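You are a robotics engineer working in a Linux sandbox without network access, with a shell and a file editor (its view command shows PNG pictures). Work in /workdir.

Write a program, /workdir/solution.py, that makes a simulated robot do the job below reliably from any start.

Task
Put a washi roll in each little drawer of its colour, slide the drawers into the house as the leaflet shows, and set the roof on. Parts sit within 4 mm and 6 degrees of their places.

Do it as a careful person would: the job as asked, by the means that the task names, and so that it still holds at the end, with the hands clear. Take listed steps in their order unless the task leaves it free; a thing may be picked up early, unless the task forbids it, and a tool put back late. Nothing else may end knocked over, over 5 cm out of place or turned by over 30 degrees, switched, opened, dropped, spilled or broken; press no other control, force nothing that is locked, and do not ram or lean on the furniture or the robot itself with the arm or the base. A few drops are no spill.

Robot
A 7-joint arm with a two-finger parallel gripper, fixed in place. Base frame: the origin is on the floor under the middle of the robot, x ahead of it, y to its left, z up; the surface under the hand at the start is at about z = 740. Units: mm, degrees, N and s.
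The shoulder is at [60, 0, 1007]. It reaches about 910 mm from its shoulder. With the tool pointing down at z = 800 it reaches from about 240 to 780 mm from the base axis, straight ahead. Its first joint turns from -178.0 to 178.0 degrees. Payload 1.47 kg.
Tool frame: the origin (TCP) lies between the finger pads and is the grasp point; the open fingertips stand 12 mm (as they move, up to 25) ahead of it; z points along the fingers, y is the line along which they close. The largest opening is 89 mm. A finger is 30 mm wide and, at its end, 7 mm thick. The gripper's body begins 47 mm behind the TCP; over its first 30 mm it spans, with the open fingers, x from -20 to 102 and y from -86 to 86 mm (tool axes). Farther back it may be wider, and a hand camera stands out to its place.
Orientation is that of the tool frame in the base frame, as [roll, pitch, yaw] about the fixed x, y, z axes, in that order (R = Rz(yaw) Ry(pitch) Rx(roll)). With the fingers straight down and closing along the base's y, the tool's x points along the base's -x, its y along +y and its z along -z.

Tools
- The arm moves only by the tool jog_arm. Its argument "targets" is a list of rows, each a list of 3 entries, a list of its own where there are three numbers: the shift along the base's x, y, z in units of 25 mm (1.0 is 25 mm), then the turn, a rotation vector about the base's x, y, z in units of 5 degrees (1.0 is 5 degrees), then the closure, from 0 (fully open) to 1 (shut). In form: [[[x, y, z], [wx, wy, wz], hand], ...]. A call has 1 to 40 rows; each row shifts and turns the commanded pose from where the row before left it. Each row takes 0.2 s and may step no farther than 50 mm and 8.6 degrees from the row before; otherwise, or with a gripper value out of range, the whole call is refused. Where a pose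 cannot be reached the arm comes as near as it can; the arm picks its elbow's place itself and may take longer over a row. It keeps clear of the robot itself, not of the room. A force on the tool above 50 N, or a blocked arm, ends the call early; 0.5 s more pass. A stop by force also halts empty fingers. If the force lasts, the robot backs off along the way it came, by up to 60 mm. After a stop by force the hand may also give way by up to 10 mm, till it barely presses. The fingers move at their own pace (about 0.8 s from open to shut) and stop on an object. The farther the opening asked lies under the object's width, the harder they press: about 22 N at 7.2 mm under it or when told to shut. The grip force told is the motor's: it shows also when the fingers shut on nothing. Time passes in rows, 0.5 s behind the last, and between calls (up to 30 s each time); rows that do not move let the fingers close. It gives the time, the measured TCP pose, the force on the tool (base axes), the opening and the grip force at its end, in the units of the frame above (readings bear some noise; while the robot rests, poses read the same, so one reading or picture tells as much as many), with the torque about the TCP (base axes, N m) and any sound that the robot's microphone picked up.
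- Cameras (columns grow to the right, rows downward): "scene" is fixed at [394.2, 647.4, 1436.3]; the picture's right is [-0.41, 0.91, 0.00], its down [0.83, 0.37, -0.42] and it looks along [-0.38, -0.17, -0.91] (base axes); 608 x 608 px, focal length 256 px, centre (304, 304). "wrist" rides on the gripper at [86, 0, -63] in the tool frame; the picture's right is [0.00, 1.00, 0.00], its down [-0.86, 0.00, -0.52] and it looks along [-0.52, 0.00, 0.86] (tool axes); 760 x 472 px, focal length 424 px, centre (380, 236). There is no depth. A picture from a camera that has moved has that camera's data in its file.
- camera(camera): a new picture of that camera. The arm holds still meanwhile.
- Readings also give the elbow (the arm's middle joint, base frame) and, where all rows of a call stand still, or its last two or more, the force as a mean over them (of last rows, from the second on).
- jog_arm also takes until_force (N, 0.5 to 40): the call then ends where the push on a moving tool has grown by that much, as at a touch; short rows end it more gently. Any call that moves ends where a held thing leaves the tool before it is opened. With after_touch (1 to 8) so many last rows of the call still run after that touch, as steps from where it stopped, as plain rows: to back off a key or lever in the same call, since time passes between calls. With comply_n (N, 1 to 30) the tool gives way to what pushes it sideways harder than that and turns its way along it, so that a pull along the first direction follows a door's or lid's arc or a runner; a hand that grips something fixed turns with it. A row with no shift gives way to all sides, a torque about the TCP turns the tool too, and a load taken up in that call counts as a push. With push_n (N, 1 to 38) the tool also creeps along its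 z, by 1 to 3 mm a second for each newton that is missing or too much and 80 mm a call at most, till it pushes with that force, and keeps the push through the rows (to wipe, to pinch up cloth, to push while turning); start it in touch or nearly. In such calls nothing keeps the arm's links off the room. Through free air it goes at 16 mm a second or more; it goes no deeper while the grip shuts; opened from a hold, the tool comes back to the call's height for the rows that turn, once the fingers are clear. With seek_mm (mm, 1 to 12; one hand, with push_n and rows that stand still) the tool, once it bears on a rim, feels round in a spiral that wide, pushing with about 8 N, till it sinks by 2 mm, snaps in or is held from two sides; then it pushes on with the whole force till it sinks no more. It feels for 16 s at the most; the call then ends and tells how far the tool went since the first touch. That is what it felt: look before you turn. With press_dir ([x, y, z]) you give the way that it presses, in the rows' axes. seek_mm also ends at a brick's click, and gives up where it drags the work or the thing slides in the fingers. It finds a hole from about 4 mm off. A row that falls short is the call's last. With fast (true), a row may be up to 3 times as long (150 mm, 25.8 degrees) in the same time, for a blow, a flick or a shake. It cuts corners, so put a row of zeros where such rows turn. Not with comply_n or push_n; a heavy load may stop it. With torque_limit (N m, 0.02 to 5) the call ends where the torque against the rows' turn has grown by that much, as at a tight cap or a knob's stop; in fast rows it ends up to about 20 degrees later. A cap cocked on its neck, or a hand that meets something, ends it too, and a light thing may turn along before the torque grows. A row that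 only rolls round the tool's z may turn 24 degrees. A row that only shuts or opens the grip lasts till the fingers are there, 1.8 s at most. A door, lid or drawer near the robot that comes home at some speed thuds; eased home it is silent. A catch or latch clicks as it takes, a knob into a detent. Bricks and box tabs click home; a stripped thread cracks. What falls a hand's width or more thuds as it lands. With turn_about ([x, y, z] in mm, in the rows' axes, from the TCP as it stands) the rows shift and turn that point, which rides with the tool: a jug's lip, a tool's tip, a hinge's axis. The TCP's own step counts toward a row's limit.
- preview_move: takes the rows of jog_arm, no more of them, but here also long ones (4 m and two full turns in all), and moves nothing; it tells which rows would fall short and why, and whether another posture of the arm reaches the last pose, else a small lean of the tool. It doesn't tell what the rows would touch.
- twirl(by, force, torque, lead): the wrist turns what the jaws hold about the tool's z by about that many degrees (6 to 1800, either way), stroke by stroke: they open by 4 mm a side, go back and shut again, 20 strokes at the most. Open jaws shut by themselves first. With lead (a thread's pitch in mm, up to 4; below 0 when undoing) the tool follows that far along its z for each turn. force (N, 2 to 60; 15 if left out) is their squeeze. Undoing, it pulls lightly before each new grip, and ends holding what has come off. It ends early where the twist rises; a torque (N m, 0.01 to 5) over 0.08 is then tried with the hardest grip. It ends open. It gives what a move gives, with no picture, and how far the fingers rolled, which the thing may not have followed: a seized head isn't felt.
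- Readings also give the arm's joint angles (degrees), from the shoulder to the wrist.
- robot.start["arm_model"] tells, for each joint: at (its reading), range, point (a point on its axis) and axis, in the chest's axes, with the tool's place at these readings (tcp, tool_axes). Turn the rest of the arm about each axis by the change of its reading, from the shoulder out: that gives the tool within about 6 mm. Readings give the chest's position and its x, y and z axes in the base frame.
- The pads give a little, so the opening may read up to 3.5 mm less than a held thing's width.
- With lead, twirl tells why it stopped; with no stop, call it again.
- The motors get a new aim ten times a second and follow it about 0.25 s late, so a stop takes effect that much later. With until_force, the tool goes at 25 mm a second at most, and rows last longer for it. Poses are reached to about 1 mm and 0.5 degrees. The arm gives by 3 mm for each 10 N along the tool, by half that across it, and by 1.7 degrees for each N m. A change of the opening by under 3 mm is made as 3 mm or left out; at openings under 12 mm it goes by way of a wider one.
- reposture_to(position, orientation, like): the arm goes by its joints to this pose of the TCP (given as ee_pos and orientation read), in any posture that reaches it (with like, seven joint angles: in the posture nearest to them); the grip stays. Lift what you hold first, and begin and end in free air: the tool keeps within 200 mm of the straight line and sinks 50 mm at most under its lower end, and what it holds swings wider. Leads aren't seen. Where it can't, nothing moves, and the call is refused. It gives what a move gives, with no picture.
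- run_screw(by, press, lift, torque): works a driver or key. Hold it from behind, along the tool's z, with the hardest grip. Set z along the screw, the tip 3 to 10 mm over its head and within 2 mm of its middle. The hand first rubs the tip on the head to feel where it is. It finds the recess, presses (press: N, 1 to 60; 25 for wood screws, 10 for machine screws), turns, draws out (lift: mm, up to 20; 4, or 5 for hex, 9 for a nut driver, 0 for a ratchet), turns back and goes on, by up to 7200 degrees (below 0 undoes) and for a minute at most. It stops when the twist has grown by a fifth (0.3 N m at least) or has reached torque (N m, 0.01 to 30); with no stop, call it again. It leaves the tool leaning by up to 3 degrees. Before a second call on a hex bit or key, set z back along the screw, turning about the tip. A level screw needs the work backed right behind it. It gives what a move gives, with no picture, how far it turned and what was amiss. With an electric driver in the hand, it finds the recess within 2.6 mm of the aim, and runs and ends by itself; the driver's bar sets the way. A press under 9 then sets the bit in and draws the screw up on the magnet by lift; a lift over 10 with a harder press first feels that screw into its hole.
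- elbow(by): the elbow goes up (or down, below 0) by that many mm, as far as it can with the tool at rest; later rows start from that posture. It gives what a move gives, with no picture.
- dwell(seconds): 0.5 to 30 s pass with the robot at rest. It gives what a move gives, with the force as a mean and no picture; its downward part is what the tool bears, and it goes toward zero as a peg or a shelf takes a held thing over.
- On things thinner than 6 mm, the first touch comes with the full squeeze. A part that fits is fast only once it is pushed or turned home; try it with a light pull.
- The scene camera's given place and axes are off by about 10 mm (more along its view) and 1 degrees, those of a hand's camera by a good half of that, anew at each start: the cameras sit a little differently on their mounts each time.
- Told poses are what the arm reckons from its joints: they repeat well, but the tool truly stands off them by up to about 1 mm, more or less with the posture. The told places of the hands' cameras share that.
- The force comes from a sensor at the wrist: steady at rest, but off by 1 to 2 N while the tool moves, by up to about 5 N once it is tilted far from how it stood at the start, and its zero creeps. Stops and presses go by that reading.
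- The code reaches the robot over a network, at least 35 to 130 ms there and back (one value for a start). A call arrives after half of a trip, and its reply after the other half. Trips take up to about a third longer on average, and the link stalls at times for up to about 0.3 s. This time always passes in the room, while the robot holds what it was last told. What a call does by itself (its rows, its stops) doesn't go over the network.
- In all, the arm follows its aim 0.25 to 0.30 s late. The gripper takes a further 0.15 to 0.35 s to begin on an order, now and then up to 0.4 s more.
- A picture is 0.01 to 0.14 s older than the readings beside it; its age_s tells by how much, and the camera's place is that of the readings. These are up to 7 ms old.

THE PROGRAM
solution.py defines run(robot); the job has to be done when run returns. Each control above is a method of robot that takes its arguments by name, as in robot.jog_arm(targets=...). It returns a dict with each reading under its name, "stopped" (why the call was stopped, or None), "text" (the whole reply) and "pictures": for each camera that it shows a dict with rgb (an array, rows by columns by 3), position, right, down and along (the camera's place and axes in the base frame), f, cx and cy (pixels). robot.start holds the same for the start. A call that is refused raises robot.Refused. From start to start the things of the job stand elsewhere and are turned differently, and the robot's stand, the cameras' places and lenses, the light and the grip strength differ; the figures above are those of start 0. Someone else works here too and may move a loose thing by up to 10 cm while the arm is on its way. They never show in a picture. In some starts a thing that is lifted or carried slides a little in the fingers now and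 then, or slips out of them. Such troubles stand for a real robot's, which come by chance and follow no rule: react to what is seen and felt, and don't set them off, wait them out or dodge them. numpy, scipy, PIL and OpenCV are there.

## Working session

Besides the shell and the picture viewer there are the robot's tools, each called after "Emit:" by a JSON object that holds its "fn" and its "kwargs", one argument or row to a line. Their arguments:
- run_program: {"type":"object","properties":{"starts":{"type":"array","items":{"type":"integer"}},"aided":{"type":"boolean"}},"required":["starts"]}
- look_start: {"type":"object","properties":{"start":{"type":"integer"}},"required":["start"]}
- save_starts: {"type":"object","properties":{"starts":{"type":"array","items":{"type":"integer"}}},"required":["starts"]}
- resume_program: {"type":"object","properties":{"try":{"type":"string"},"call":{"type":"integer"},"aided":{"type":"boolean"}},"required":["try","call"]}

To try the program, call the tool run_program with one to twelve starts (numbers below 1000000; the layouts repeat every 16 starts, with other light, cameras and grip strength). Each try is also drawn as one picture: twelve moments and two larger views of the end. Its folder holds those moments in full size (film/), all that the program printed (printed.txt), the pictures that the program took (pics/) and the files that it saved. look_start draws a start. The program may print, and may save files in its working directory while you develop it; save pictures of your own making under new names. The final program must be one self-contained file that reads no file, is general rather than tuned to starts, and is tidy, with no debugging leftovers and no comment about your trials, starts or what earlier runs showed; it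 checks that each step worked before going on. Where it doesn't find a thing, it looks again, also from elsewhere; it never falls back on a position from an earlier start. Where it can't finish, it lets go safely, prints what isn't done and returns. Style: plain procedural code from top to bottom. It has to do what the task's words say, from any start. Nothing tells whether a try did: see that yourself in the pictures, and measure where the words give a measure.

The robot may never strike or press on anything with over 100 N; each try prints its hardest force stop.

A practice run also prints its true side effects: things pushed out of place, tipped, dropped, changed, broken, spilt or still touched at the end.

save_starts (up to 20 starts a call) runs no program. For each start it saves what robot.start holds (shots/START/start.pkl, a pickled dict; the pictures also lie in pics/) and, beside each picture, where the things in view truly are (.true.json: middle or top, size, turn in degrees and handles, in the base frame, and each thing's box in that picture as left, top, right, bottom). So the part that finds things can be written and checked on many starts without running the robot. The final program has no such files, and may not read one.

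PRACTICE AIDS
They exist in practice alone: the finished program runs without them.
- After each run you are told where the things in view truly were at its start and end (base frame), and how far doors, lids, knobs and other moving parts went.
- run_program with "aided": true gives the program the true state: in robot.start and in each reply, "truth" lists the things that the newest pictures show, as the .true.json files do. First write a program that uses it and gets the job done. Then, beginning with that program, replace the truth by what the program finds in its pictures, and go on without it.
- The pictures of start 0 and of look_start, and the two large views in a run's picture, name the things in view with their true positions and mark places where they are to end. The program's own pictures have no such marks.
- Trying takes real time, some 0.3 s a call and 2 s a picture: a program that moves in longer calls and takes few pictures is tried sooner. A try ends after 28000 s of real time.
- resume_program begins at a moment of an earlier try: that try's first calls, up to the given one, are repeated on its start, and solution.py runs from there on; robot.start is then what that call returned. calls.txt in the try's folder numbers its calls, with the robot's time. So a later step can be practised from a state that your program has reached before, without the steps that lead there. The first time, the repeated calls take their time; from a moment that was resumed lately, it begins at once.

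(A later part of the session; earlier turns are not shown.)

```bash
cd /workdir/dev; cat p3_find.py p4_move.py
```

```text
# ---------------------------------------------------------------- finding the parts

SEARCH = {"roll": (3, [0]), "drawer": (4, range(0, 180, 12)), "roof": (6, range(0, 180, 8)),
          "house": (7, range(0, 180, 9)), "leaflet": (16, range(-130, -49, 5))}
SPREAD = {"roll": (3, 3, 2, 8, 8, 0.01), "drawer": (3, 3, 2, 4, 4, 5), "roof": (4, 4, 2, 2, 2, 4),
          "house": (4, 4, 0.6, 0.1, 0.1, 3)}
UNCALIBRATED = (15, 15, 15, 1.5, 1.5, 5)


def coloured(view, colour):
    """A mask of the pixels that have this colour."""
    red, blue = (view["log"][..., k] - view["log"][..., 1] for k in (0, 2))
    if colour == "teal":
        return red < -0.35
    if colour == "yellow":
        return (blue < -0.45) & (red < 0.5)
    if colour == "pink":
        return (red + blue > 0.2) & (red < 0.7)
    if colour == "red":
        return red > 0.7
    return (blue > -0.2) & (np.abs(red) < 0.12) & (view["rgb"][..., 2] > 140)


def boxes_but(things, *left_out):
    return np.concatenate([NO_BOXES] + [boxes_of(t) for t in things
                                        if t["pose"] is not None and all(t is not other for other in left_out)])


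def outline_scores(view, thing, places, yaws, margin):
    """How well the thing's outline stands out when it is set upright at each place and yaw."""
    rows = EDGES[thing["kind"], thing["colour"]]
    rows = rows[rows[:, 4].any(1)][::2]
    outward = rows[:, 2] + rows[:, 3] - 0.5 * rows[:, 1]
    outward *= margin / norm(outward, axis=1, keepdims=True)
    scores = []
    for yaw in yaws:
        spin = turn(yaw * Z)
        points, face, beyond, out = (at(spin, v) for v in (rows[:, 0], rows[:, 2], rows[:, 3], outward))
        eye = view["pose"][:3, 3] - places
        outline = (eye @ face.T > (points * face).sum(1)) & (eye @ beyond.T < (points * beyond).sum(1))
        which, row = np.nonzero(outline)
        inside, outside = (pixels(view, places[which] + points[row] + k * out[row]) for k in (-1, 1))
        shown = in_picture(view, inside) & in_picture(view, outside)
        contrast = ((sample(view["log"], inside) - sample(view["log"], outside)) * rows[row, 4]).sum(1)
        scores.append(np.bincount(which, shown * np.clip(contrast / 0.22 - 0.15, 0, 1), len(places))
                      / np.bincount(which, shown + 0.25, len(places)).clip(1))
    return np.array(scores)


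def places_to_try(view, thing, others, step):
    """Places on the table where the picture has the thing's colour and no known thing hides it."""
    eye, level = view["pose"][:3, 3], TABLE + (0 if thing["kind"] in ("house", "leaflet") else 5)
    span = np.arange(-560, 561, step)
    places = np.array(np.meshgrid(eye[0] + span, eye[1] + span, level)).reshape(3, -1).T
    places = places[np.abs(radius(places) - 550) < 400]
    probes = places + {"roll": 12, "drawer": 15, "roof": 35, "house": 95, "leaflet": 20}[thing["kind"]] * Z
    mask = coloured(view, thing["colour"]).astype(np.float32)
    width, share = {"roll": (25, 0.02), "drawer": (15, 0.3), "leaflet": (41, 0.05)}.get(thing["kind"], (21, 0.8))
    keep = sample(cv2.blur(mask, (width, width)), pixels(view, probes)) > share
    if thing["kind"] == "roll":
        ring = probes[:, None] + circle(12, 0)[::4]
        keep = sample(mask, pixels(view, ring)).mean(1) > 0.45
    return places[keep][in_sight(view, probes[keep], others)]


def best_fit(view, thing, others, spread=None):
    """A fit from the thing's pose; where that fits poorly, one that reaches farther or starts leaning."""
    spread = spread or SPREAD[thing["kind"]]
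    if spread == UNCALIBRATED:
        return fit(view, thing, others, spread, (24, 20, 16, 12, 9, 7, 5, 3, 2))
    best = fit(view, thing, others, spread)
    if best["support"] < 0.7:
        best = max(best, fit(view, thing, others, spread, (16, 12, 9, 7, 5, 3, 2, 1.5)), key=lambda t: t["support"])
    lean = {"roll": 18, "drawer": 10}.get(thing["kind"])
    if lean and best["support"] < 0.85 and best["shown"] > 0.3:
        top = shift(2 * MIDDLE[thing["kind"]])
        upright = shift(at(best["pose"], top[:3, 3])) @ turn(yaw_of(best["pose"]) * Z)
        for axis in (X, Y, -X, -Y):
            trial = fit(view, dict(thing, pose=upright @ turn(lean * axis) @ inv(top)), others, spread)
            best = trial if trial["support"] > best["support"] + 0.03 else best
    return best


def search(view, thing, others, spread=None):
    """The best place for such a thing in the picture, or None."""
    step, yaws = SEARCH[thing["kind"]]
    yaws = np.array(yaws) + (bearing(view["pose"][:3, 3]) if thing["kind"] == "leaflet" else 0)
    places = places_to_try(view, thing, others, step)
    if len(places) == 0:
        return None
    scores = outline_scores(view, thing, places, yaws, 0.8 * step)
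    for _ in range(6 if thing["kind"] == "house" else 3):
        yaw, place = np.unravel_index(scores.argmax(), scores.shape)
        if scores[yaw, place] < 0.3:
            return None
        near = places[place] + np.array(list(itertools.product(range(-3, 4), range(-3, 4), [0]))) * step / 3
        finer = yaws[yaw] + np.ptp(yaws) / len(yaws) * np.linspace(-1, 1, 7)
        k, n = np.unravel_index(outline_scores(view, thing, near, finer, 0.45 * step).argmax(), (7, 49))
        found = max((best_fit(view, dict(thing, pose=shift(near[n]) @ turn((finer[k] + end) * Z)), others, spread)
                     for end in ((0, 180) if thing["kind"] == "house" else (0,))), key=lambda t: t["support"])
        if found["support"] > 0.65 and found["shown"] > (0.35 if thing["kind"] == "leaflet" else 0.5):
            return found
        scores[:, norm(places - places[place], axis=1) < 5 * step] = 0
    return None


def knob_contrast(view, pose, others):
    """How much a knob stands out at this end of a drawer, or None if its place is hidden."""
    spots = [at(pose, [[x + dx, y, 13] for dx in (-3, -1, 1, 3) for y in (-34, -32, -30)]) for x in (0, -13, 13)]
    if not in_sight(view, spots[0], np.concatenate([pose @ BOXES["drawer"][:1], others])).all():
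        return None
    knob, left, right = (sample(view["rgb"], pixels(view, points)) for points in spots)
    wooden = np.mean((knob[:, 0] > 1.08 * knob[:, 1]) & (knob[:, 1] > 1.1 * knob[:, 2]) & (knob[:, 1] < 2 * knob[:, 2]))
    return wooden * min(norm(knob - side.mean(0), axis=1).mean() for side in (left, right))


def face_knob_forward(view, drawer, others):
    """Weighs up which end has the knob, and turns the drawer's pose round if it is the other."""
    weight = (150 / norm(middle(drawer) - view["pose"][:3, 3])) ** 2
    for sign, end in ((1, np.eye(4)), (-1, turn(180 * Z))):
        contrast = knob_contrast(view, drawer["pose"] @ end, others)
        if contrast is not None:
            drawer["knob"] += sign * weight * (min(contrast, 40) - 14)
    if drawer["knob"] < 0:
        drawer["pose"], drawer["knob"] = drawer["pose"] @ turn(180 * Z), -drawer["knob"]


def still_there(view, thing, others):
    """Whether the thing's colour shows where it was last seen."""
    kind = thing["kind"]
    probes = at(thing["pose"], circle({"roll": 12.5}.get(kind, 16), {"house": 95}.get(kind, 2 * MIDDLE[kind][2])))
    probes = probes[in_sight(view, probes, others)]
    return len(probes) < 16 or sample(coloured(view, thing["colour"]).astype(np.float32), pixels(view, probes)).mean() > 0.7


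def follow(things):
    """Moves the things that are held or lie in others along with what bears them."""
    for thing in things:
        if thing["parent"] is not None:
            thing["pose"] = None if thing["parent"]["pose"] is None else thing["parent"]["pose"] @ thing["seat"]


def borne_by(things, bearer):
    direct = [thing for thing in things if thing["parent"] is bearer]
    return direct + [thing for one in direct for thing in borne_by(things, one)]


def attach(thing, parent, pose):
    thing.update(pose=pose, parent=parent, seat=None if parent is None else inv(parent["pose"]) @ pose)


def lose(thing, things):
    thing.update(last=thing["pose"], pose=None, parent=None, seen=False)
    follow(things)


def missing(things, kind, colour):
    return [t for t in things if (t["kind"], t["colour"]) == (kind, colour) and t["pose"] is None and t["parent"] is None]


def colour_at(view, points):
    """The colour that most of these points have in the picture, or None."""
    shares = [sample(coloured(view, colour).astype(np.float32), pixels(view, points)).mean() for colour in COLOURS]
    return COLOURS[np.argmax(shares)] if max(shares) > 0.5 else None


def look_into(view, drawer, things, others):
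    """Checks whether a roll lies flat in the drawer, going by its white core."""
    walls, known = np.concatenate([drawer["pose"] @ WALLS, others]), borne_by(things, drawer)
    if not in_sight(view, at(drawer["pose"], circle(11, 17)), walls).all():
        return
    cores = (fit(view, dict(drawer, kind="core", pose=drawer["pose"] @ shift(x, y, 2)), walls, (3, 3, 0.7, 2, 2, 0.01))
             for x in (0, -3, 3) for y in (0, -3.5, 3.5, -7, 7))
    core = next((core for core in cores if core["support"] > 0.6), None)
    if core:
        for roll in known or missing(things, "roll", colour_at(view, at(core["pose"], circle(12.7, 15))))[:1]:
            attach(roll, drawer, core["pose"])
            roll["seen"] = True
    elif known and norm(middle(drawer) - view["pose"][:3, 3]) < 230:
        lose(known[0], things)


def check_thing(view, thing, things):
    """Measures a thing anew if the picture shows it well, or counts it as lost if it is gone."""
    others = boxes_but(things, thing, *[t for t in borne_by(things, thing) if t["kind"] == "roll"])
    agreed, shown = support(view, thing, others)
    distance = norm(middle(thing) - view["pose"][:3, 3])
    if shown < 0.3 or distance > 600:
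        return
    if agreed > 0.6 and (shown < 0.5 or distance > 1.4 * thing["distance"]):
        thing["seen"] = True
        return
    fitted = best_fit(view, thing, others)
    if fitted["support"] > 0.62 and fitted["shown"] > 0.3:
        thing.update(pose=fitted["pose"], seen=True, distance=distance)
        follow(things)
    elif not still_there(view, thing, others) or (shown > 0.6 and distance < 250):
        lose(thing, things)


def seek_missing(view, things, kind, colour):
    """Searches the picture for the things of this sort whose places aren't known."""
    while wanted := missing(things, kind, colour):
        found = search(view, wanted[0], boxes_but(things))
        if found is None or any(t["pose"] is not None and norm(middle(t) - middle(found)) < 22 for t in things):
            return
        thing = min(wanted, key=lambda t: 1e3 if t["last"] is None else norm(t["last"][:3, 3] - middle(found)))
        if thing["last"] is not None and thing["last"][:3, 1] @ found["pose"][:3, 1] < 0:
            found["pose"] = found["pose"] @ turn(180 * Z)
        thing.update(pose=found["pose"], seen=True, knob=0.0, distance=norm(middle(found) - view["pose"][:3, 3]))
        follow(things)


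def update_things(view, things):
    """Checks all loose things that the picture should show, and looks for those that are missing."""
    for thing in things[1:]:
        thing["seen"] = False
        if thing["parent"] is None and thing["pose"] is not None:
            check_thing(view, thing, things)
    for kind, colour in dict.fromkeys((t["kind"], t["colour"]) for t in things[1:]):
        seek_missing(view, things, kind, colour)
    for drawer in [t for t in things if t["kind"] == "drawer" and t["seen"]]:
        others = boxes_but(things, drawer, *borne_by(things, drawer))
        face_knob_forward(view, drawer, others)
        if borne_by(things, drawer) or any(missing(things, "roll", colour) for colour in COLOURS):
            look_into(view, drawer, things, others)
    follow(things)


def read_pattern(view, leaflet):
    """The drawers' colours in the leaflet's picture of the finished house, by row from the bottom
    and by column from the left, or None if they don't come out as three of each colour."""
    cells = list(itertools.product(range(3), range(3)))
    patches = at(leaflet["pose"] @ SHEET,
                 [[[-64.5 + 29.5 * column + dx, 40.5 + 14.7 * row - 5.6 * column - 0.19 * dx + dy, 0]
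                   for dx in (-10, -8, -6, 6, 8, 10) for dy in (-3, 0, 3)] for row, column in cells])
    shades = np.median(sample(view["log"], pixels(view, patches)), axis=1)
    keys = (shades - shades.mean(0)) @ np.transpose([TINT[colour] for colour in COLOURS])
    clear = keys.max(1).min() > 0.1 and in_sight(view, patches.reshape(-1, 3), NO_BOXES).all()
    if clear and list(np.bincount(keys.argmax(1))) == [3, 3, 3]:
        return {cell: COLOURS[k] for cell, k in zip(cells, keys.argmax(1))}
    return None


def list_things():
    names = [("leaflet", "cream"), ("house", "cream"), ("roof", "red")]
    names += [(kind, colour) for kind in ("drawer", "roll") for colour in COLOURS for _ in range(3)]
    return [{"kind": kind, "colour": colour, "pose": None, "last": None, "parent": None, "seat": None,
             "seen": False, "distance": np.inf, "knob": 0.0, "faults": 0, "moves": 0} for kind, colour in names]


# ---------------------------------------------------------------- moving the arm

CRUISE = 905.0
WIDEST = 88.8
DOWN = turn(180 * X)
LENS = np.array([86.4, 0.0, -62.6])
SIGHT = np.array([-0.518, 0.0, 0.856])
TABLE_TOP = box(-1500, 1500, -1500, 1500, 600, TABLE)[None]
PALM = [box(-22, 22, -52, 52, -75, -47), box(-37, 37, -52, 52, -140, -75), box(-55, -25, -20, 20, -125, -75),
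        box(68, 104, -18, 18, -90, -45), box(30, 85, -10, 10, -135, -85), box(-50, 50, -62, 62, -300, -140)]
FINGER_SEEN = ((0, 18, 7.7), (18, 45, 13.5), (45, 60, 28))
FINGER_FELT = ((0, 5, 10), (5, 12, 13.5), (12, 20, 17), (20, 45, 22), (45, 60, 28))
HALF_SIZE = {"roll": 15, "drawer": 33, "roof": 70}
EASY_POSTURE = np.array([-26.0, 18, 31, 90, -10, 73, 6])


def tips_ahead(opening):
    """How far the fingertips stand ahead of the TCP; they swing forward as they close."""
    return np.sqrt(55 ** 2 - (opening / 2 - 9) ** 2) - 29.8


def finger_boxes(opening, shape=FINGER_SEEN):
    tip, pad = tips_ahead(opening), opening / 2
    finger = [box(-15, 15, pad, pad + thick, tip - end, tip - start) for start, end, thick in shape]
    finger.append(box(-15, 15, 0, pad + 42, -70, tip - 60))
    return np.array(finger + [turn(180 * Z) @ part for part in finger])


def hand_boxes(opening):
    return np.concatenate([PALM, finger_boxes(opening, FINGER_FELT)])


def gap(these, those):
    """The room between two sets of boxes, up to 50 mm; below zero they overlap."""
    apart = these[:, None, :3, 3] - those[None, :, :3, 3]
    sizes = [norm(boxes[:, :3, :3], axis=(1, 2)) for boxes in (these, those)]
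    i, j = np.nonzero(norm(apart, axis=2) < sizes[0][:, None] + sizes[1] + 50)
    a, b = these[i, :3, :3].swapaxes(1, 2), those[j, :3, :3].swapaxes(1, 2)
    axes = np.concatenate([a, b, np.cross(a[:, :, None], b[:, None]).reshape(-1, 9, 3)], axis=1)
    axes /= norm(axes, axis=2, keepdims=True) + 1e-9
    extent = np.abs(axes @ np.concatenate([a, b], axis=1).swapaxes(1, 2)).sum(2)
    return (np.abs((axes * apart[i, j][:, None]).sum(2)) - extent).max(1).min(initial=50)


def room(rig, pose, opening, *left_out):
    """The room that the hand, with what it holds, has from all other things at this pose."""
    held = borne_by(rig["things"], rig["hand"])
    load = inv(rig["hand"]["pose"]) @ boxes_but(held)
    return gap(pose @ np.concatenate([hand_boxes(opening), load]),
               np.concatenate([TABLE_TOP, boxes_but(rig["things"], *held, *left_out)]))


def reach_left(pose):
    """How much farther from the shoulder the wrist could be."""
    along = pose[:3, 2]
    flange = pose[:3, 3] - 247 * along - SHOULDER
    across = flange - (flange @ along) * along
    return 632 - norm(flange - 76 * across / norm(across))


def require(condition, trouble, *awkward):
    """Breaks off the step if a check has failed, and notes the things whose places are to blame."""
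    if not condition:
        for thing in awkward:
            thing["faults"] += 1
        raise RuntimeError(trouble)


def name_of(thing):
    return thing["kind"] if thing["colour"] not in COLOURS else f"{thing['colour']} {thing['kind']}"


def load_of(rig):
    return next((thing for thing in rig["things"] if thing["parent"] is rig["hand"]), None)


def gripping(rig):
    return rig["reply"]["grasp_force"] > 0.7 and rig["reply"]["opening"] > 5


def note(rig, reply):
    """Takes in the robot's readings. The arm stops up to half a millimetre off the pose that it was
    aimed at, so rows go on from that aim, unless the arm was stopped or fell short."""
    pose = shift(reply["ee_pos"])
    pose[:3, :3] = Rotation.from_euler("xyz", reply["orientation"], degrees=True).as_matrix()
    rig["reply"], rig["hand"]["pose"] = reply, pose
    if reply.get("stopped") or norm((pose - rig["aim"])[:3, 3]) > 3 or norm(turn_of(inv(pose) @ rig["aim"])) > 2:
        rig["aim"] = pose
    off = (rig["aim"] - pose)[:3, 3]
    rig["aim"] = shift(off.clip(-0.7, 0.7) - off) @ rig["aim"]
    follow(rig["things"])
    load = load_of(rig)
    if load and (not gripping(rig) or "left the tool" in str(reply["stopped"])):
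        lose(load, rig["things"])
        require(False, f"the {name_of(load)} slipped out of the fingers")


def rows_through(rig, poses):
    return [[list((b - a)[:3, 3] / 25), list(turn_of(b @ inv(a)) / 5), rig["closure"]]
            for a, b in zip([rig["aim"]] + poses, poses)]


def part_way(start, goal, share):
    return shift(share * (goal - start)[:3, 3]) @ start @ turn(share * turn_of(inv(start) @ goal))


def straight(start, goal, step):
    count = int(max(norm((goal - start)[:3, 3]), 5 * norm(turn_of(inv(start) @ goal))) / step) + 1
    return [part_way(start, goal, k / count) for k in range(1, count + 1)]


def pass_through(rig, poses, **limits):
    """Runs through the poses and comes to rest; false if the arm was stopped or fell short."""
    for first in range(0, len(poses), 37):
        part = poses[first:first + 37]
        reply = rig["robot"].jog_arm(targets=rows_through(rig, part + part[-1:] * 3), **limits)
        rig["aim"] = part[-1]
        note(rig, reply)
        if rig["reply"]["stopped"] or norm((rig["hand"]["pose"] - part[-1])[:3, 3]) > 6:
            return False
    return True


def glide(rig, *goals, step=20, **limits):
    """Moves on straight lines from goal to goal."""
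    starts = (rig["aim"],) + goals
    return pass_through(rig, [pose for a, b in zip(starts, goals) for pose in straight(a, b, step)], **limits)


def set_fingers(rig, opening):
    closure = 1 - float(np.clip(opening / WIDEST, 0, 1))
    if closure != rig["closure"]:
        rig["closure"] = closure
        pass_through(rig, [rig["aim"]] * 2)


def arm_coordinates(pose):
    """Radius, bearing and height of the tool, the roll of the wrist, and the tool's tilt in its own axes."""
    level = Rotation.from_matrix((pose @ DOWN)[:3, :3]).as_quat()
    yaw = np.degrees(2 * np.arctan2(level[2], level[3]))
    place = pose[:3, 3]
    return np.r_[radius(place), bearing(place), place[2], wrap(bearing(place) - yaw),
                 turn_of(DOWN @ turn(-yaw * Z) @ pose)[:2]]


def arm_pose(coordinates):
    """The pose at these coordinates, drawn in as far as it is out of reach."""
    r, angle, z, roll = coordinates[:4]
    pose = shift(polar(r, angle, z)) @ pointing_down(angle - roll) @ turn(np.r_[coordinates[4:], 0])
    while reach_left(pose) < 0 and r > 300:
        r -= 2
        pose[:3, 3] = polar(r, angle, z)
    return pose


def sweep(start, corners, step):
    """Closely spaced poses from the start along a line of arm coordinates."""
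    poses = [start]
    for a, b in zip(corners, corners[1:]):
        change = b - a
        length = max(norm([change[0], np.radians(change[1]) * max(a[0], b[0]), change[2]]),
                     4 * (abs(change[1] - change[3]) + norm(change[4:])))
        for u in np.linspace(0, 1, int(np.ceil(length / step - 0.01)) + 1)[1:]:
            poses += straight(poses[-1], arm_pose(a + u * change), 42)
    return poses[1:] or [start]


def over_table(rig, points, margin):
    """Which points lie so far within the part of the table that is known from the things on it."""
    return (points[..., :2] @ rig["table"][:, :2].T + rig["table"][:, 2]).max(-1) < -margin


def near_mast(points, limit):
    return (bearing(points) > 100) & (radius(points) < limit)


def distance_from_above(points, boxes):
    """How far each point is from the nearest of the boxes, as seen from above."""
    distance = np.full(len(points), np.inf)
    for part in boxes:
        level = np.c_[points[:, :2], np.full(len(points), part[2, 3])]
        outside = (np.abs(at(inv(part), level)) - 1).clip(0) * norm(part[:3, :3], axis=0)
        distance = np.minimum(distance, norm(outside, axis=1))
    return distance


def free_lane(rig, start, end, margin):
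    """The corners of a way for the load that stays over the table, keeps so far from the tall
    things, and passes over as few of the others as it can."""
    load, span = load_of(rig), np.arange(-900, 901, 15.0)
    points = np.array(np.meshgrid(span, span, TABLE)).reshape(3, -1).T
    points = np.vstack([end, start, points[over_table(rig, points, -150)]])
    lying = [thing for thing in rig["things"] if thing["parent"] is None]
    tall, low = (distance_from_above(points, boxes_but(things, *left_out)) - HALF_SIZE[load["kind"]]
                 for things, left_out in ((rig["things"][:3], [load]), (lying, [])))
    risk = (1 + 15 * (1 - low / 18).clip(0, 1) + 100 * (1 - tall / margin).clip(0) + 4 * (1 - radius(points) / 420).clip(0)
            + 5 * ~over_table(rig, points, -10) + 30 * ~over_table(rig, points, -35) + 30 * near_mast(points, 435))
    tree = KDTree(points[:, :2])
    steps = tree.sparse_distance_matrix(tree, 36, output_type="coo_matrix")
    steps.data *= risk[steps.row] + risk[steps.col]
    onward, way = dijkstra(steps, indices=0, return_predecessors=True)[1], [1]
    while onward[way[-1]] >= 0:
        way.append(onward[way[-1]])
    return cv2.approxPolyDP(np.float32(points[way, :2]), 6, False)[1:-1, 0]


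def routes(rig, goal):
    """Ways to the goal, the best first. A load goes low and slowly, so that it falls softly if it
    slips. The tool is tilted little while it rolls, so that the wrist doesn't flip over."""
    here, load = rig["hand"]["pose"], load_of(rig)
    step = 22 if load else 34
    start, end = arm_coordinates(here), arm_coordinates(goal)
    start[3] += 360 * round((rig["reply"]["joint angles"][6] - start[3]) / 360)
    rolls = sorted((roll for roll in end[3] + np.array([-360, 0, 360]) if abs(roll) < 192),
                   key=lambda roll: abs(roll - start[3]) + 20 * max(abs(roll) - 172, 0))
    if abs(rolls[0] - start[3]) < 25 and (norm((goal - here)[:3, 3]) < 130 or min(start[2], end[2]) > CRUISE):
        yield sweep(here, [start, np.r_[end[:3], rolls[0], end[4:]]], step)
    plans = [(CRUISE, (), r) for r in (None, 500, 420, 580)]
    if load and all(thing["pose"] is not None for thing in rig["things"][:3]):
        lanes = [free_lane(rig, here[:3, 3], goal[:3, 3], margin) for margin in (45, 85)] + [()]
        plans[:0] = [(TABLE + clear + start[2] - load["pose"][2, 3], way, None) for clear in (42, 58) for way in lanes]
    for (height, way, r), end[3] in itertools.product(plans, rolls):
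        legs = []
        for low in (start, end):
            high = np.r_[low[:2], height if load and height < CRUISE else max(low[2], height), low[3:]]
            upright = np.r_[r or low[0], high[1:4], low[4:] * min(1, 16 / (norm(low[4:]) + 1e-9))]
            clear_of_mast = [np.r_[r, min(low[1], 95), high[2], np.clip(low[3], -150, 60), upright[4:]]] if r else []
            legs.append([low, high, upright] + clear_of_mast)
        gone = np.cumsum(norm(np.diff([here[:2, 3], *way, goal[:2, 3]], axis=0), axis=1))
        between = [np.r_[radius(corner), bearing(corner), (legs[0][-1] + (legs[1][-1] - legs[0][-1]) * length / gone[-1])[2:]]
                   for corner, length in zip(way, gone)]
        yield sweep(here, legs[0] + between + legs[1][::-1], step)


def head_for(rig, goals, down, patience):
    """Goes to the first of the goals to which there is a way that is clear of all known things and
    that the arm can follow, and from which it can go so far down. Gives that goal's number, or None
    if the arm falls short or has turned down more ways than there is patience for."""
    here, opening = rig["hand"]["pose"], rig["reply"]["opening"]
    for number, goal in enumerate(goals):
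        if reach_left(goal) < 0 or room(rig, goal, opening) < 1.5:
            continue
        margin = min(8, room(rig, here, opening) - 1, room(rig, goal, opening) - 1)
        limit = min(420, radius(here[:3, 3]) - 10, radius(goal[:3, 3]) - 10)
        clear = (poses for poses in routes(rig, goal)
                 if not near_mast(np.array(poses)[:, :3, 3], limit).any() and all(room(rig, pose, opening) > margin for pose in poses))
        for poses in itertools.islice(clear, 10):
            outline = poses[::-(len(poses) // 39 + 1)][::-1] + [raised(goal, -down)]
            if "every row" in rig["robot"].preview_move(targets=rows_through(rig, outline))["text"]:
                arrived = pass_through(rig, poses)
                require(not rig["reply"]["stopped"], "the arm was stopped on its way")
                rig["aim"] = part_way(rig["aim"], rig["hand"]["pose"], 0.25)
                return number if arrived else None
            patience -= 1
            if patience < 0:
                return None
    return None


def straighten(rig, limit):
    """Takes the arm to an easy posture if its shoulder has flipped over, or if its elbow has swung
    more than so many mm to the left, where it meets the camera's mast."""
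    angle = bearing(rig["hand"]["pose"][:3, 3])
    left = at(turn(-angle * Z), rig["reply"]["elbow"] - SHOULDER)[1]
    if left < limit and abs(rig["reply"]["joint angles"][2]) < 100:
        return
    angle = np.clip(angle, -95, 95)
    parked = arm_pose([560, angle, 1000, 0, 0, 0])
    if head_for(rig, [parked], 0, 20) is None:
        glide(rig, raised(rig["hand"]["pose"], parked[2, 3] - rig["hand"]["pose"][2, 3]))
    note(rig, rig["robot"].reposture_to(position=list(parked[:3, 3]), orientation=[180, 0, float(angle)],
                                        like=list(EASY_POSTURE + angle * np.eye(7)[0])))


def travel(rig, *goals, down=0):
    """Heads for the first goal that can be reached, if need be from an easier posture."""
    for attempt in range(4):
        if attempt == 2:
            straighten(rig, 0)
        number = head_for(rig, goals, down, 25 if attempt < 2 else 150)
        if number is not None or not any(reach_left(goal) > 0 for goal in goals):
            return number
    return None


def aimed_at(target, yaw, pitch, distance):
    """The tool's pose from which the camera sees the target in the middle of its picture."""
    return shift(target) @ pointing_down(yaw, pitch) @ shift(-LENS - distance * SIGHT)
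```

```bash
cd /workdir/dev; cat p5_look.py p6_hand.py
```

```text
# ---------------------------------------------------------------- looking round

def take_view(rig):
    tool, picture = rig["hand"]["pose"], rig["robot"].camera(camera="wrist")["pictures"]["wrist"]
    fingers = tool @ finger_boxes(rig["reply"]["opening"] + (3.5 if gripping(rig) else 0))
    return make_view(picture, tool @ rig.setdefault("camera", inv(tool) @ camera_pose(picture)), rig["mount"], fingers)


def look(rig):
    view = take_view(rig)
    update_things(view, rig["things"])
    return view


def overview(rig, angles, pitches, r=530):
    """Takes the camera high over the table to each bearing, and there to each pitch."""
    for k, angle in enumerate(dict.fromkeys(np.clip(angles, -110, 108))):
        for pitch in pitches[::(-1) ** k]:
            if travel(rig, aimed_at(polar(r, angle, 1160), angle, pitch, 0)) is not None:
                yield angle


def read_leaflet(rig):
    """Looks for the leaflet, faces it and reads which colour goes where."""
    leaflet = rig["leaflet"]
    for _ in overview(rig, bearing(middle(rig["house"])) + np.array([5, 30, -20, 55, -45]), (70, 56)):
        found = search(take_view(rig), leaflet, NO_BOXES, UNCALIBRATED)
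        for r in (530, 470) if found else ():
            place = polar(r, bearing(middle(found)), 1160)
            ahead = middle(found) - place
            pitch = np.degrees(np.arctan2(norm(ahead[:2]), -ahead[2])) + 26
            if travel(rig, aimed_at(place, bearing(place), pitch, 0)) is not None:
                view = take_view(rig)
                faced = search(view, leaflet, NO_BOXES, UNCALIBRATED)
                pattern = faced and faced["shown"] > 0.6 and read_pattern(view, faced)
                if pattern:
                    leaflet["pose"] = faced["pose"]
                    return pattern
    return None


def find_house(rig):
    start = bearing(rig["hand"]["pose"][:3, 3])
    for _ in overview(rig, start + np.array([0, 35, 70, -35, -70, -105, 105]), (22, 45)):
        found = search(take_view(rig), rig["house"], NO_BOXES, UNCALIBRATED)
        if found:
            rig["house"]["pose"] = found["pose"]
            return True
    return False


def calibrate(rig):
    """Finds how the camera sits on its mount, and which side of the house is its front, from
    pictures of the house taken from all round."""
    house, views = rig["house"], []
    centre = middle(house)
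    for roll, first_pitch in ((150, -15), (90, 20), (30, -15), (-30, 30), (-90, -15), (-150, 10)):
        poses = [aimed_at(centre, bearing(centre) - roll, pitch, 240) for pitch in range(first_pitch, 45, 10)]
        if travel(rig, *poses) is not None:
            views.append(take_view(rig))
    found = [one for view in views if (one := search(view, house, NO_BOXES, UNCALIBRATED))]
    if len(views) < 4 or not found:
        return False
    centre, yaw = np.median([middle(one) for one in found], axis=0), yaw_of(max(found, key=lambda t: t["support"])["pose"])
    guesses = [shift(*centre[:2], TABLE) @ turn((yaw + end) * Z) for end in (0, 180)]
    mount, pose, agreed = max((fit_mount(views, dict(house, pose=guess), rig["mount"]) for guess in guesses),
                              key=lambda result: np.mean(result[2]))
    if min(agreed) < 0.5 or np.mean(agreed) < 0.76:
        return False
    rig["mount"], rig["middle"] = mount, bearing(centre)
    house.update(pose=pose, distance=240)
    return True


def survey(rig, wanted):
    """Looks over the table, from ever new places, till all these things are found."""
    for r, offset in ((530, 0), (440, 17), (600, -12)):
        for _ in overview(rig, rig["middle"] + offset + np.array([-38, 0, 35, 70]), (45, 15), r):
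            look(rig)
            if all(thing["pose"] is not None for thing in wanted):
                return True
    return False


def look_at(rig, place, distance):
    """Checks the things round a place from this far off."""
    poses = [aimed_at(place, bearing(place) + roll, pitch, distance) for roll in (0, 60, -60, 120) for pitch in (15, 25, 5, 35)]
    if travel(rig, *poses) is not None:
        look(rig)


def find(rig, thing):
    """Makes sure that the thing's place is known: looks round where it last was, then everywhere."""
    for distance in (330, 250, 430):
        if thing["pose"] is None and thing["last"] is not None:
            look_at(rig, np.r_[thing["last"][:2, 3], TABLE], distance)
    require(thing["pose"] is not None or survey(rig, [thing]), f"the {name_of(thing)} can't be found")


def learn_the_table(rig):
    """Finds the house, reads the leaflet, calibrates the camera and finds all the parts.
    The places where parts lie flat, and those between them, are kept for setting things aside."""
    things = rig["things"]
    if "middle" not in rig:
        require(find_house(rig), "the house can't be found")
        rig["pattern"] = rig["pattern"] or read_leaflet(rig)
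        require(rig["pattern"], "the leaflet can't be read")
        require(calibrate(rig), "the pictures of the house don't agree")
    require(survey(rig, things), "not all the parts can be found")
    flat = [t for t in things[3:] if lean_of(t["pose"]) < 6]
    rig["places"] = [(a["pose"] + b["pose"])[:3, 3] / 2 for a, b in itertools.combinations_with_replacement(flat, 2)
                     if a["kind"] == b["kind"]]
    rig["table"] = ConvexHull([t["pose"][:2, 3] for t in things]).equations


# ---------------------------------------------------------------- taking things and putting them down

HOVER = 65.0
SQUEEZE = {"roll": 8, "drawer": 3.5, "roof": 5, "house": 3.5}
RELEASE = {"roll": 8, "drawer": 5, "roof": 8}
HELD = {"roll": (1.5, 1.5, 1.5, 4, 4, 0.01), "drawer": (0.5, 0.5, 0.5, 1, 0.5, 0.5), "roof": (1.5, 1, 1.5, 1, 2, 1)}


def grasp_at(point, yaw, pitch, width, cost=0.0, slide=0.0, askew=0.0):
    """A grasp, with the fingertips' edge through the point of the thing: the tool's pose in the
    thing's frame, and the thing's in the tool's once the fingers have squared it up."""
    tool, square = (shift(point) @ pointing_down(yaw, pitch) @ turn(a * X) @ shift(slide, 0, -tips_ahead(width))
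                    for a in (askew, 0))
    return {"tool": tool, "seat": inv(square), "width": width, "cost": cost + abs(pitch) / 8 + abs(askew) / 2,
            "span": width / np.cos(np.radians(askew)) + abs(askew) / 2}


ROLL_GRASPS = [grasp_at(7.5 * Z, yaw, pitch, 30, slide=slide) for yaw in range(0, 360, 15)
               for pitch, slide in ((0, 0), (12, 0), (-12, 0), (24, 5), (-24, -5), (34, 8))]
FRONT_GRASPS = [grasp_at((0, -22, 10), -90, pitch, 42, cost) for pitch, cost in ((-15, -4), (-8, -1.5), (0, 0))]
DRAWER_GRASPS = [grasp_at((x, y, 10 + abs(pitch) / 8), yaw + end, pitch, width, cost)
                 for x, y, yaw, width, cost in ((0, 0, 90, 42, 0), (0, -18, 90, 42, 1), (0, 18, 90, 42, 1),
                                                (-22.5, 0, 0, 50, 4), (22.5, 0, 0, 50, 4))
                 for end in (0, 180) for pitch in (0, 12, -12, 24)]
ROOF_GRASPS = [grasp_at(22 * Z, yaw, pitch, 57.2, askew=askew) for yaw in (0, 180)
               for pitch in (0, 10, -10, 20, -20, 30) for askew in (0, 5, -5, 10, -10, 15, -15)]
HOUSE_GRASPS = [grasp_at(83 * Z, yaw, pitch, 52.4) for yaw in (0, 180) for pitch in (0, 12, -12)]
GRASPS = {"roll": ROLL_GRASPS, "drawer": DRAWER_GRASPS, "roof": ROOF_GRASPS}


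def awkwardness(rig, tool, opening, *left_out):
    """How ill the hand would stand at this pose and above it; infinite if it can't."""
    reach = min(reach_left(tool), reach_left(raised(tool, HOVER)))
    lean = lean_of(tool @ DOWN)
    if reach < 2 or lean > 42:
        return np.inf
    free = gap(tool @ hand_boxes(opening), boxes_but(rig["things"], *left_out))
    if free < 1 or gap(tool @ hand_boxes(opening), TABLE_TOP) < 1.5:
        return np.inf
    roll = abs(arm_coordinates(tool)[3])
    return max(8 - free, 0) + lean / 10 + roll / 90 + max(roll - 150, 0) / 10 + max(15 - reach, 0) / 5


def easiest(rig, tools, opening, *left_out):
    ranked = sorted((awkwardness(rig, tool, opening, *left_out), k) for k, tool in enumerate(tools))
    return [tools[k] for ill, k in ranked if ill < np.inf]


def with_contents(rig, thing):
    return [thing] + borne_by(rig["things"], thing)


def rank_grasps(rig, thing, grasps, serves, *left_out):
    """The grasps that the hand has room for and that serve the purpose, the best first."""
    ranked, left_out = [], with_contents(rig, thing) + list(left_out)
    for grasp in grasps:
        ill, opening = min((awkwardness(rig, thing["pose"] @ grasp["tool"], grasp["span"] + spare, *left_out) + cost,
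                            grasp["span"] + spare) for spare, cost in ((14, 0), (8, 1.5), (5, 4)))
        if ill < np.inf:
            ranked.append(dict(grasp, cost=grasp["cost"] + ill, opening=opening))
    return list(itertools.islice((g for g in sorted(ranked, key=lambda g: g["cost"]) if serves(g["seat"])), 8))


def has_moved(thing, pose, by):
    return (thing["pose"] is None or norm(middle(thing) - middle(dict(thing, pose=pose))) > by
            or norm(turn_of(inv(pose) @ thing["pose"])) > 2 * by)


def let_go(rig, thing):
    """Opens the fingers a little and counts the thing as loose where it is."""
    attach(thing, None, thing["pose"])
    thing["distance"] = np.inf
    set_fingers(rig, rig["width"] + RELEASE[thing["kind"]])


def check_hold(rig, thing):
    """Takes a picture and measures in it how the held thing sits in the fingers.
    A drawer gives in the grip, so its model is narrowed to the opening."""
    view, spread = take_view(rig), np.array(HELD[thing["kind"]])
    squeezed = thing["kind"] == "drawer" and rig["width"] == 42
    squeeze = np.diag([min(rig["reply"]["opening"], 42) / 42 if squeezed else 1, 1, 1, 1])
    model = dict(thing, pose=thing["pose"] @ squeeze)
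    held = fit(view, model, NO_BOXES, spread)
    if held["support"] < 0.8:
        tool = rig["hand"]["pose"] @ shift(0, 0, 15)
        trials = [fit(view, dict(model, pose=tool @ turn(angle * Y) @ inv(tool) @ model["pose"]), NO_BOXES, 4 * spread)
                  for angle in (-12, -9, -6, -3, 3, 6, 9, 12)]
        trials.append(fit(view, model, NO_BOXES, 6 * spread, (24, 18, 12, 9, 7, 5, 3, 2, 1.5)))
        slid = max(trials, key=lambda trial: trial["support"])
        held = slid if slid["support"] > held["support"] + 0.03 else held
    require(held["support"] > 0.5, f"the {name_of(thing)} doesn't sit right in the fingers")
    attach(thing, rig["hand"], held["pose"] @ inv(squeeze))
    follow(rig["things"])
    update_things(view, rig["things"])
    return view


def grip(rig, thing, grasps, serves):
    """Closes the fingers on the thing, checking on the way down that it still lies there."""
    contents = len(with_contents(rig, thing))
    ranked = rank_grasps(rig, thing, grasps, serves)
    straighten(rig, 50)
    number = travel(rig, *[raised(thing["pose"] @ grasp["tool"], HOVER) for grasp in ranked], down=HOVER)
    require(number is not None, f"the {name_of(thing)} can't be taken as it lies", thing)
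    grasp = ranked[number]
    set_fingers(rig, grasp["opening"])
    for height in (30 if thing["kind"] in ("roll", "drawer") else HOVER, 0):
        planned = thing["pose"]
        look(rig)
        require(thing["seen"] and not has_moved(thing, planned, 8), f"the {name_of(thing)} isn't where it was")
        require(len(with_contents(rig, thing)) == contents, f"the {name_of(thing)} doesn't hold what it should")
        tool = thing["pose"] @ grasp["tool"]
        require(awkwardness(rig, tool, grasp["opening"] - 2, *with_contents(rig, thing)) < np.inf,
                f"something is in the way of the {name_of(thing)}")
        require(glide(rig, raised(tool, height), step=10, until_force=6), f"the fingers can't get down to the {name_of(thing)}", thing)
    rig["width"] = grasp["width"]
    set_fingers(rig, grasp["width"] - SQUEEZE[thing["kind"]])
    require(gripping(rig) and abs(rig["reply"]["opening"] - grasp["width"] + 1) < 3, f"the fingers missed the {name_of(thing)}")
    return grasp


def pick(rig, thing, grasps, serves):
    """Takes the thing, lifts it and measures how it sits."""
    grasp = grip(rig, thing, grasps, serves)
    attach(thing, rig["hand"], rig["hand"]["pose"] @ (grasp["seat"] if thing["kind"] == "roof" else
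                                                     inv(rig["hand"]["pose"]) @ thing["pose"]))
    glide(rig, raised(rig["hand"]["pose"], 38), step=12)
    check_hold(rig, thing)


def loose(rig, kind):
    return [thing for thing in rig["things"] if thing["kind"] == kind and thing["parent"] is None]


def forecourt(rig):
    """The space in front of the house that the hand needs to bring the drawers in."""
    return rig["house"]["pose"] @ box(-100, 100, -125, HOUSE_FACE, 0, HOUSE_TOP)[None]


def free_places(rig, thing):
    """Poses on the table, the nearest first, where the thing would stand free and handy."""
    taken = np.concatenate([boxes_but(rig["things"], *with_contents(rig, thing)), forecourt(rig)])
    places = sorted(rig["places"], key=lambda place: norm(place - thing["pose"][:3, 3]) + abs(radius(place) - 500)
                    + 20 * max(bearing(place) - 100, 0))
    poses = (shift(place) @ turn((bearing(place) + yaw) * Z) for place in places for yaw in (0, 45, 135, 180))
    return list(itertools.islice((pose for pose in poses if gap(boxes_of(thing, pose), taken) > 24 and (
        thing["kind"] != "drawer" or awkwardness(rig, pose @ FRONT_GRASPS[0]["tool"], 56, *with_contents(rig, thing)) < 5)), 16))


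def put_down(rig, thing):
    """Sets the held thing on a free place or, if none can be reached, straight down."""
    opening = rig["width"] + RELEASE[thing["kind"]]
    find(rig, rig["house"])
    for _ in range(3):
        tools = easiest(rig, [pose @ inv(thing["seat"]) for pose in free_places(rig, thing)], opening, *with_contents(rig, thing))
        number = travel(rig, *[raised(tool, 40) for tool in tools], down=40)
        if number is None:
            break
        look(rig)
        if room(rig, raised(tools[number], 10), opening) > 0:
            break
    glide(rig, raised(rig["hand"]["pose"], TABLE - thing["pose"][2, 3]), step=8, until_force=3)
    let_go(rig, thing)
    glide(rig, raised(rig["hand"]["pose"], 50))
    look(rig)
    if not thing["seen"] and thing["pose"] is not None:
        lose(thing, rig["things"])


def make_room(rig, wanted, blockers=()):
    """Moves one thing to a free place: a blocker, or else a wanted thing or a neighbour of one."""
    apart = [(min(gap(boxes_of(thing), boxes_of(one)) for one in wanted), thing) for kind in GRASPS for thing in loose(rig, kind)]
    near = [thing for room_left, thing in sorted(apart, key=lambda pair: pair[0]) if room_left < 45]
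    for thing in sorted(list(blockers) + near, key=lambda t: t["moves"]):
        places = free_places(rig, thing)

        def serves(seat):
            return easiest(rig, [pose @ inv(seat) for pose in places], 60, *with_contents(rig, thing))

        if thing["moves"] < 3 and rank_grasps(rig, thing, GRASPS[thing["kind"]], serves):
            pick(rig, thing, GRASPS[thing["kind"]], serves)
            thing["moves"] += 1
            thing["faults"] = 0
            put_down(rig, thing)
            return
    require(False, f"there is no way to get at the {name_of(wanted[0])}")
```

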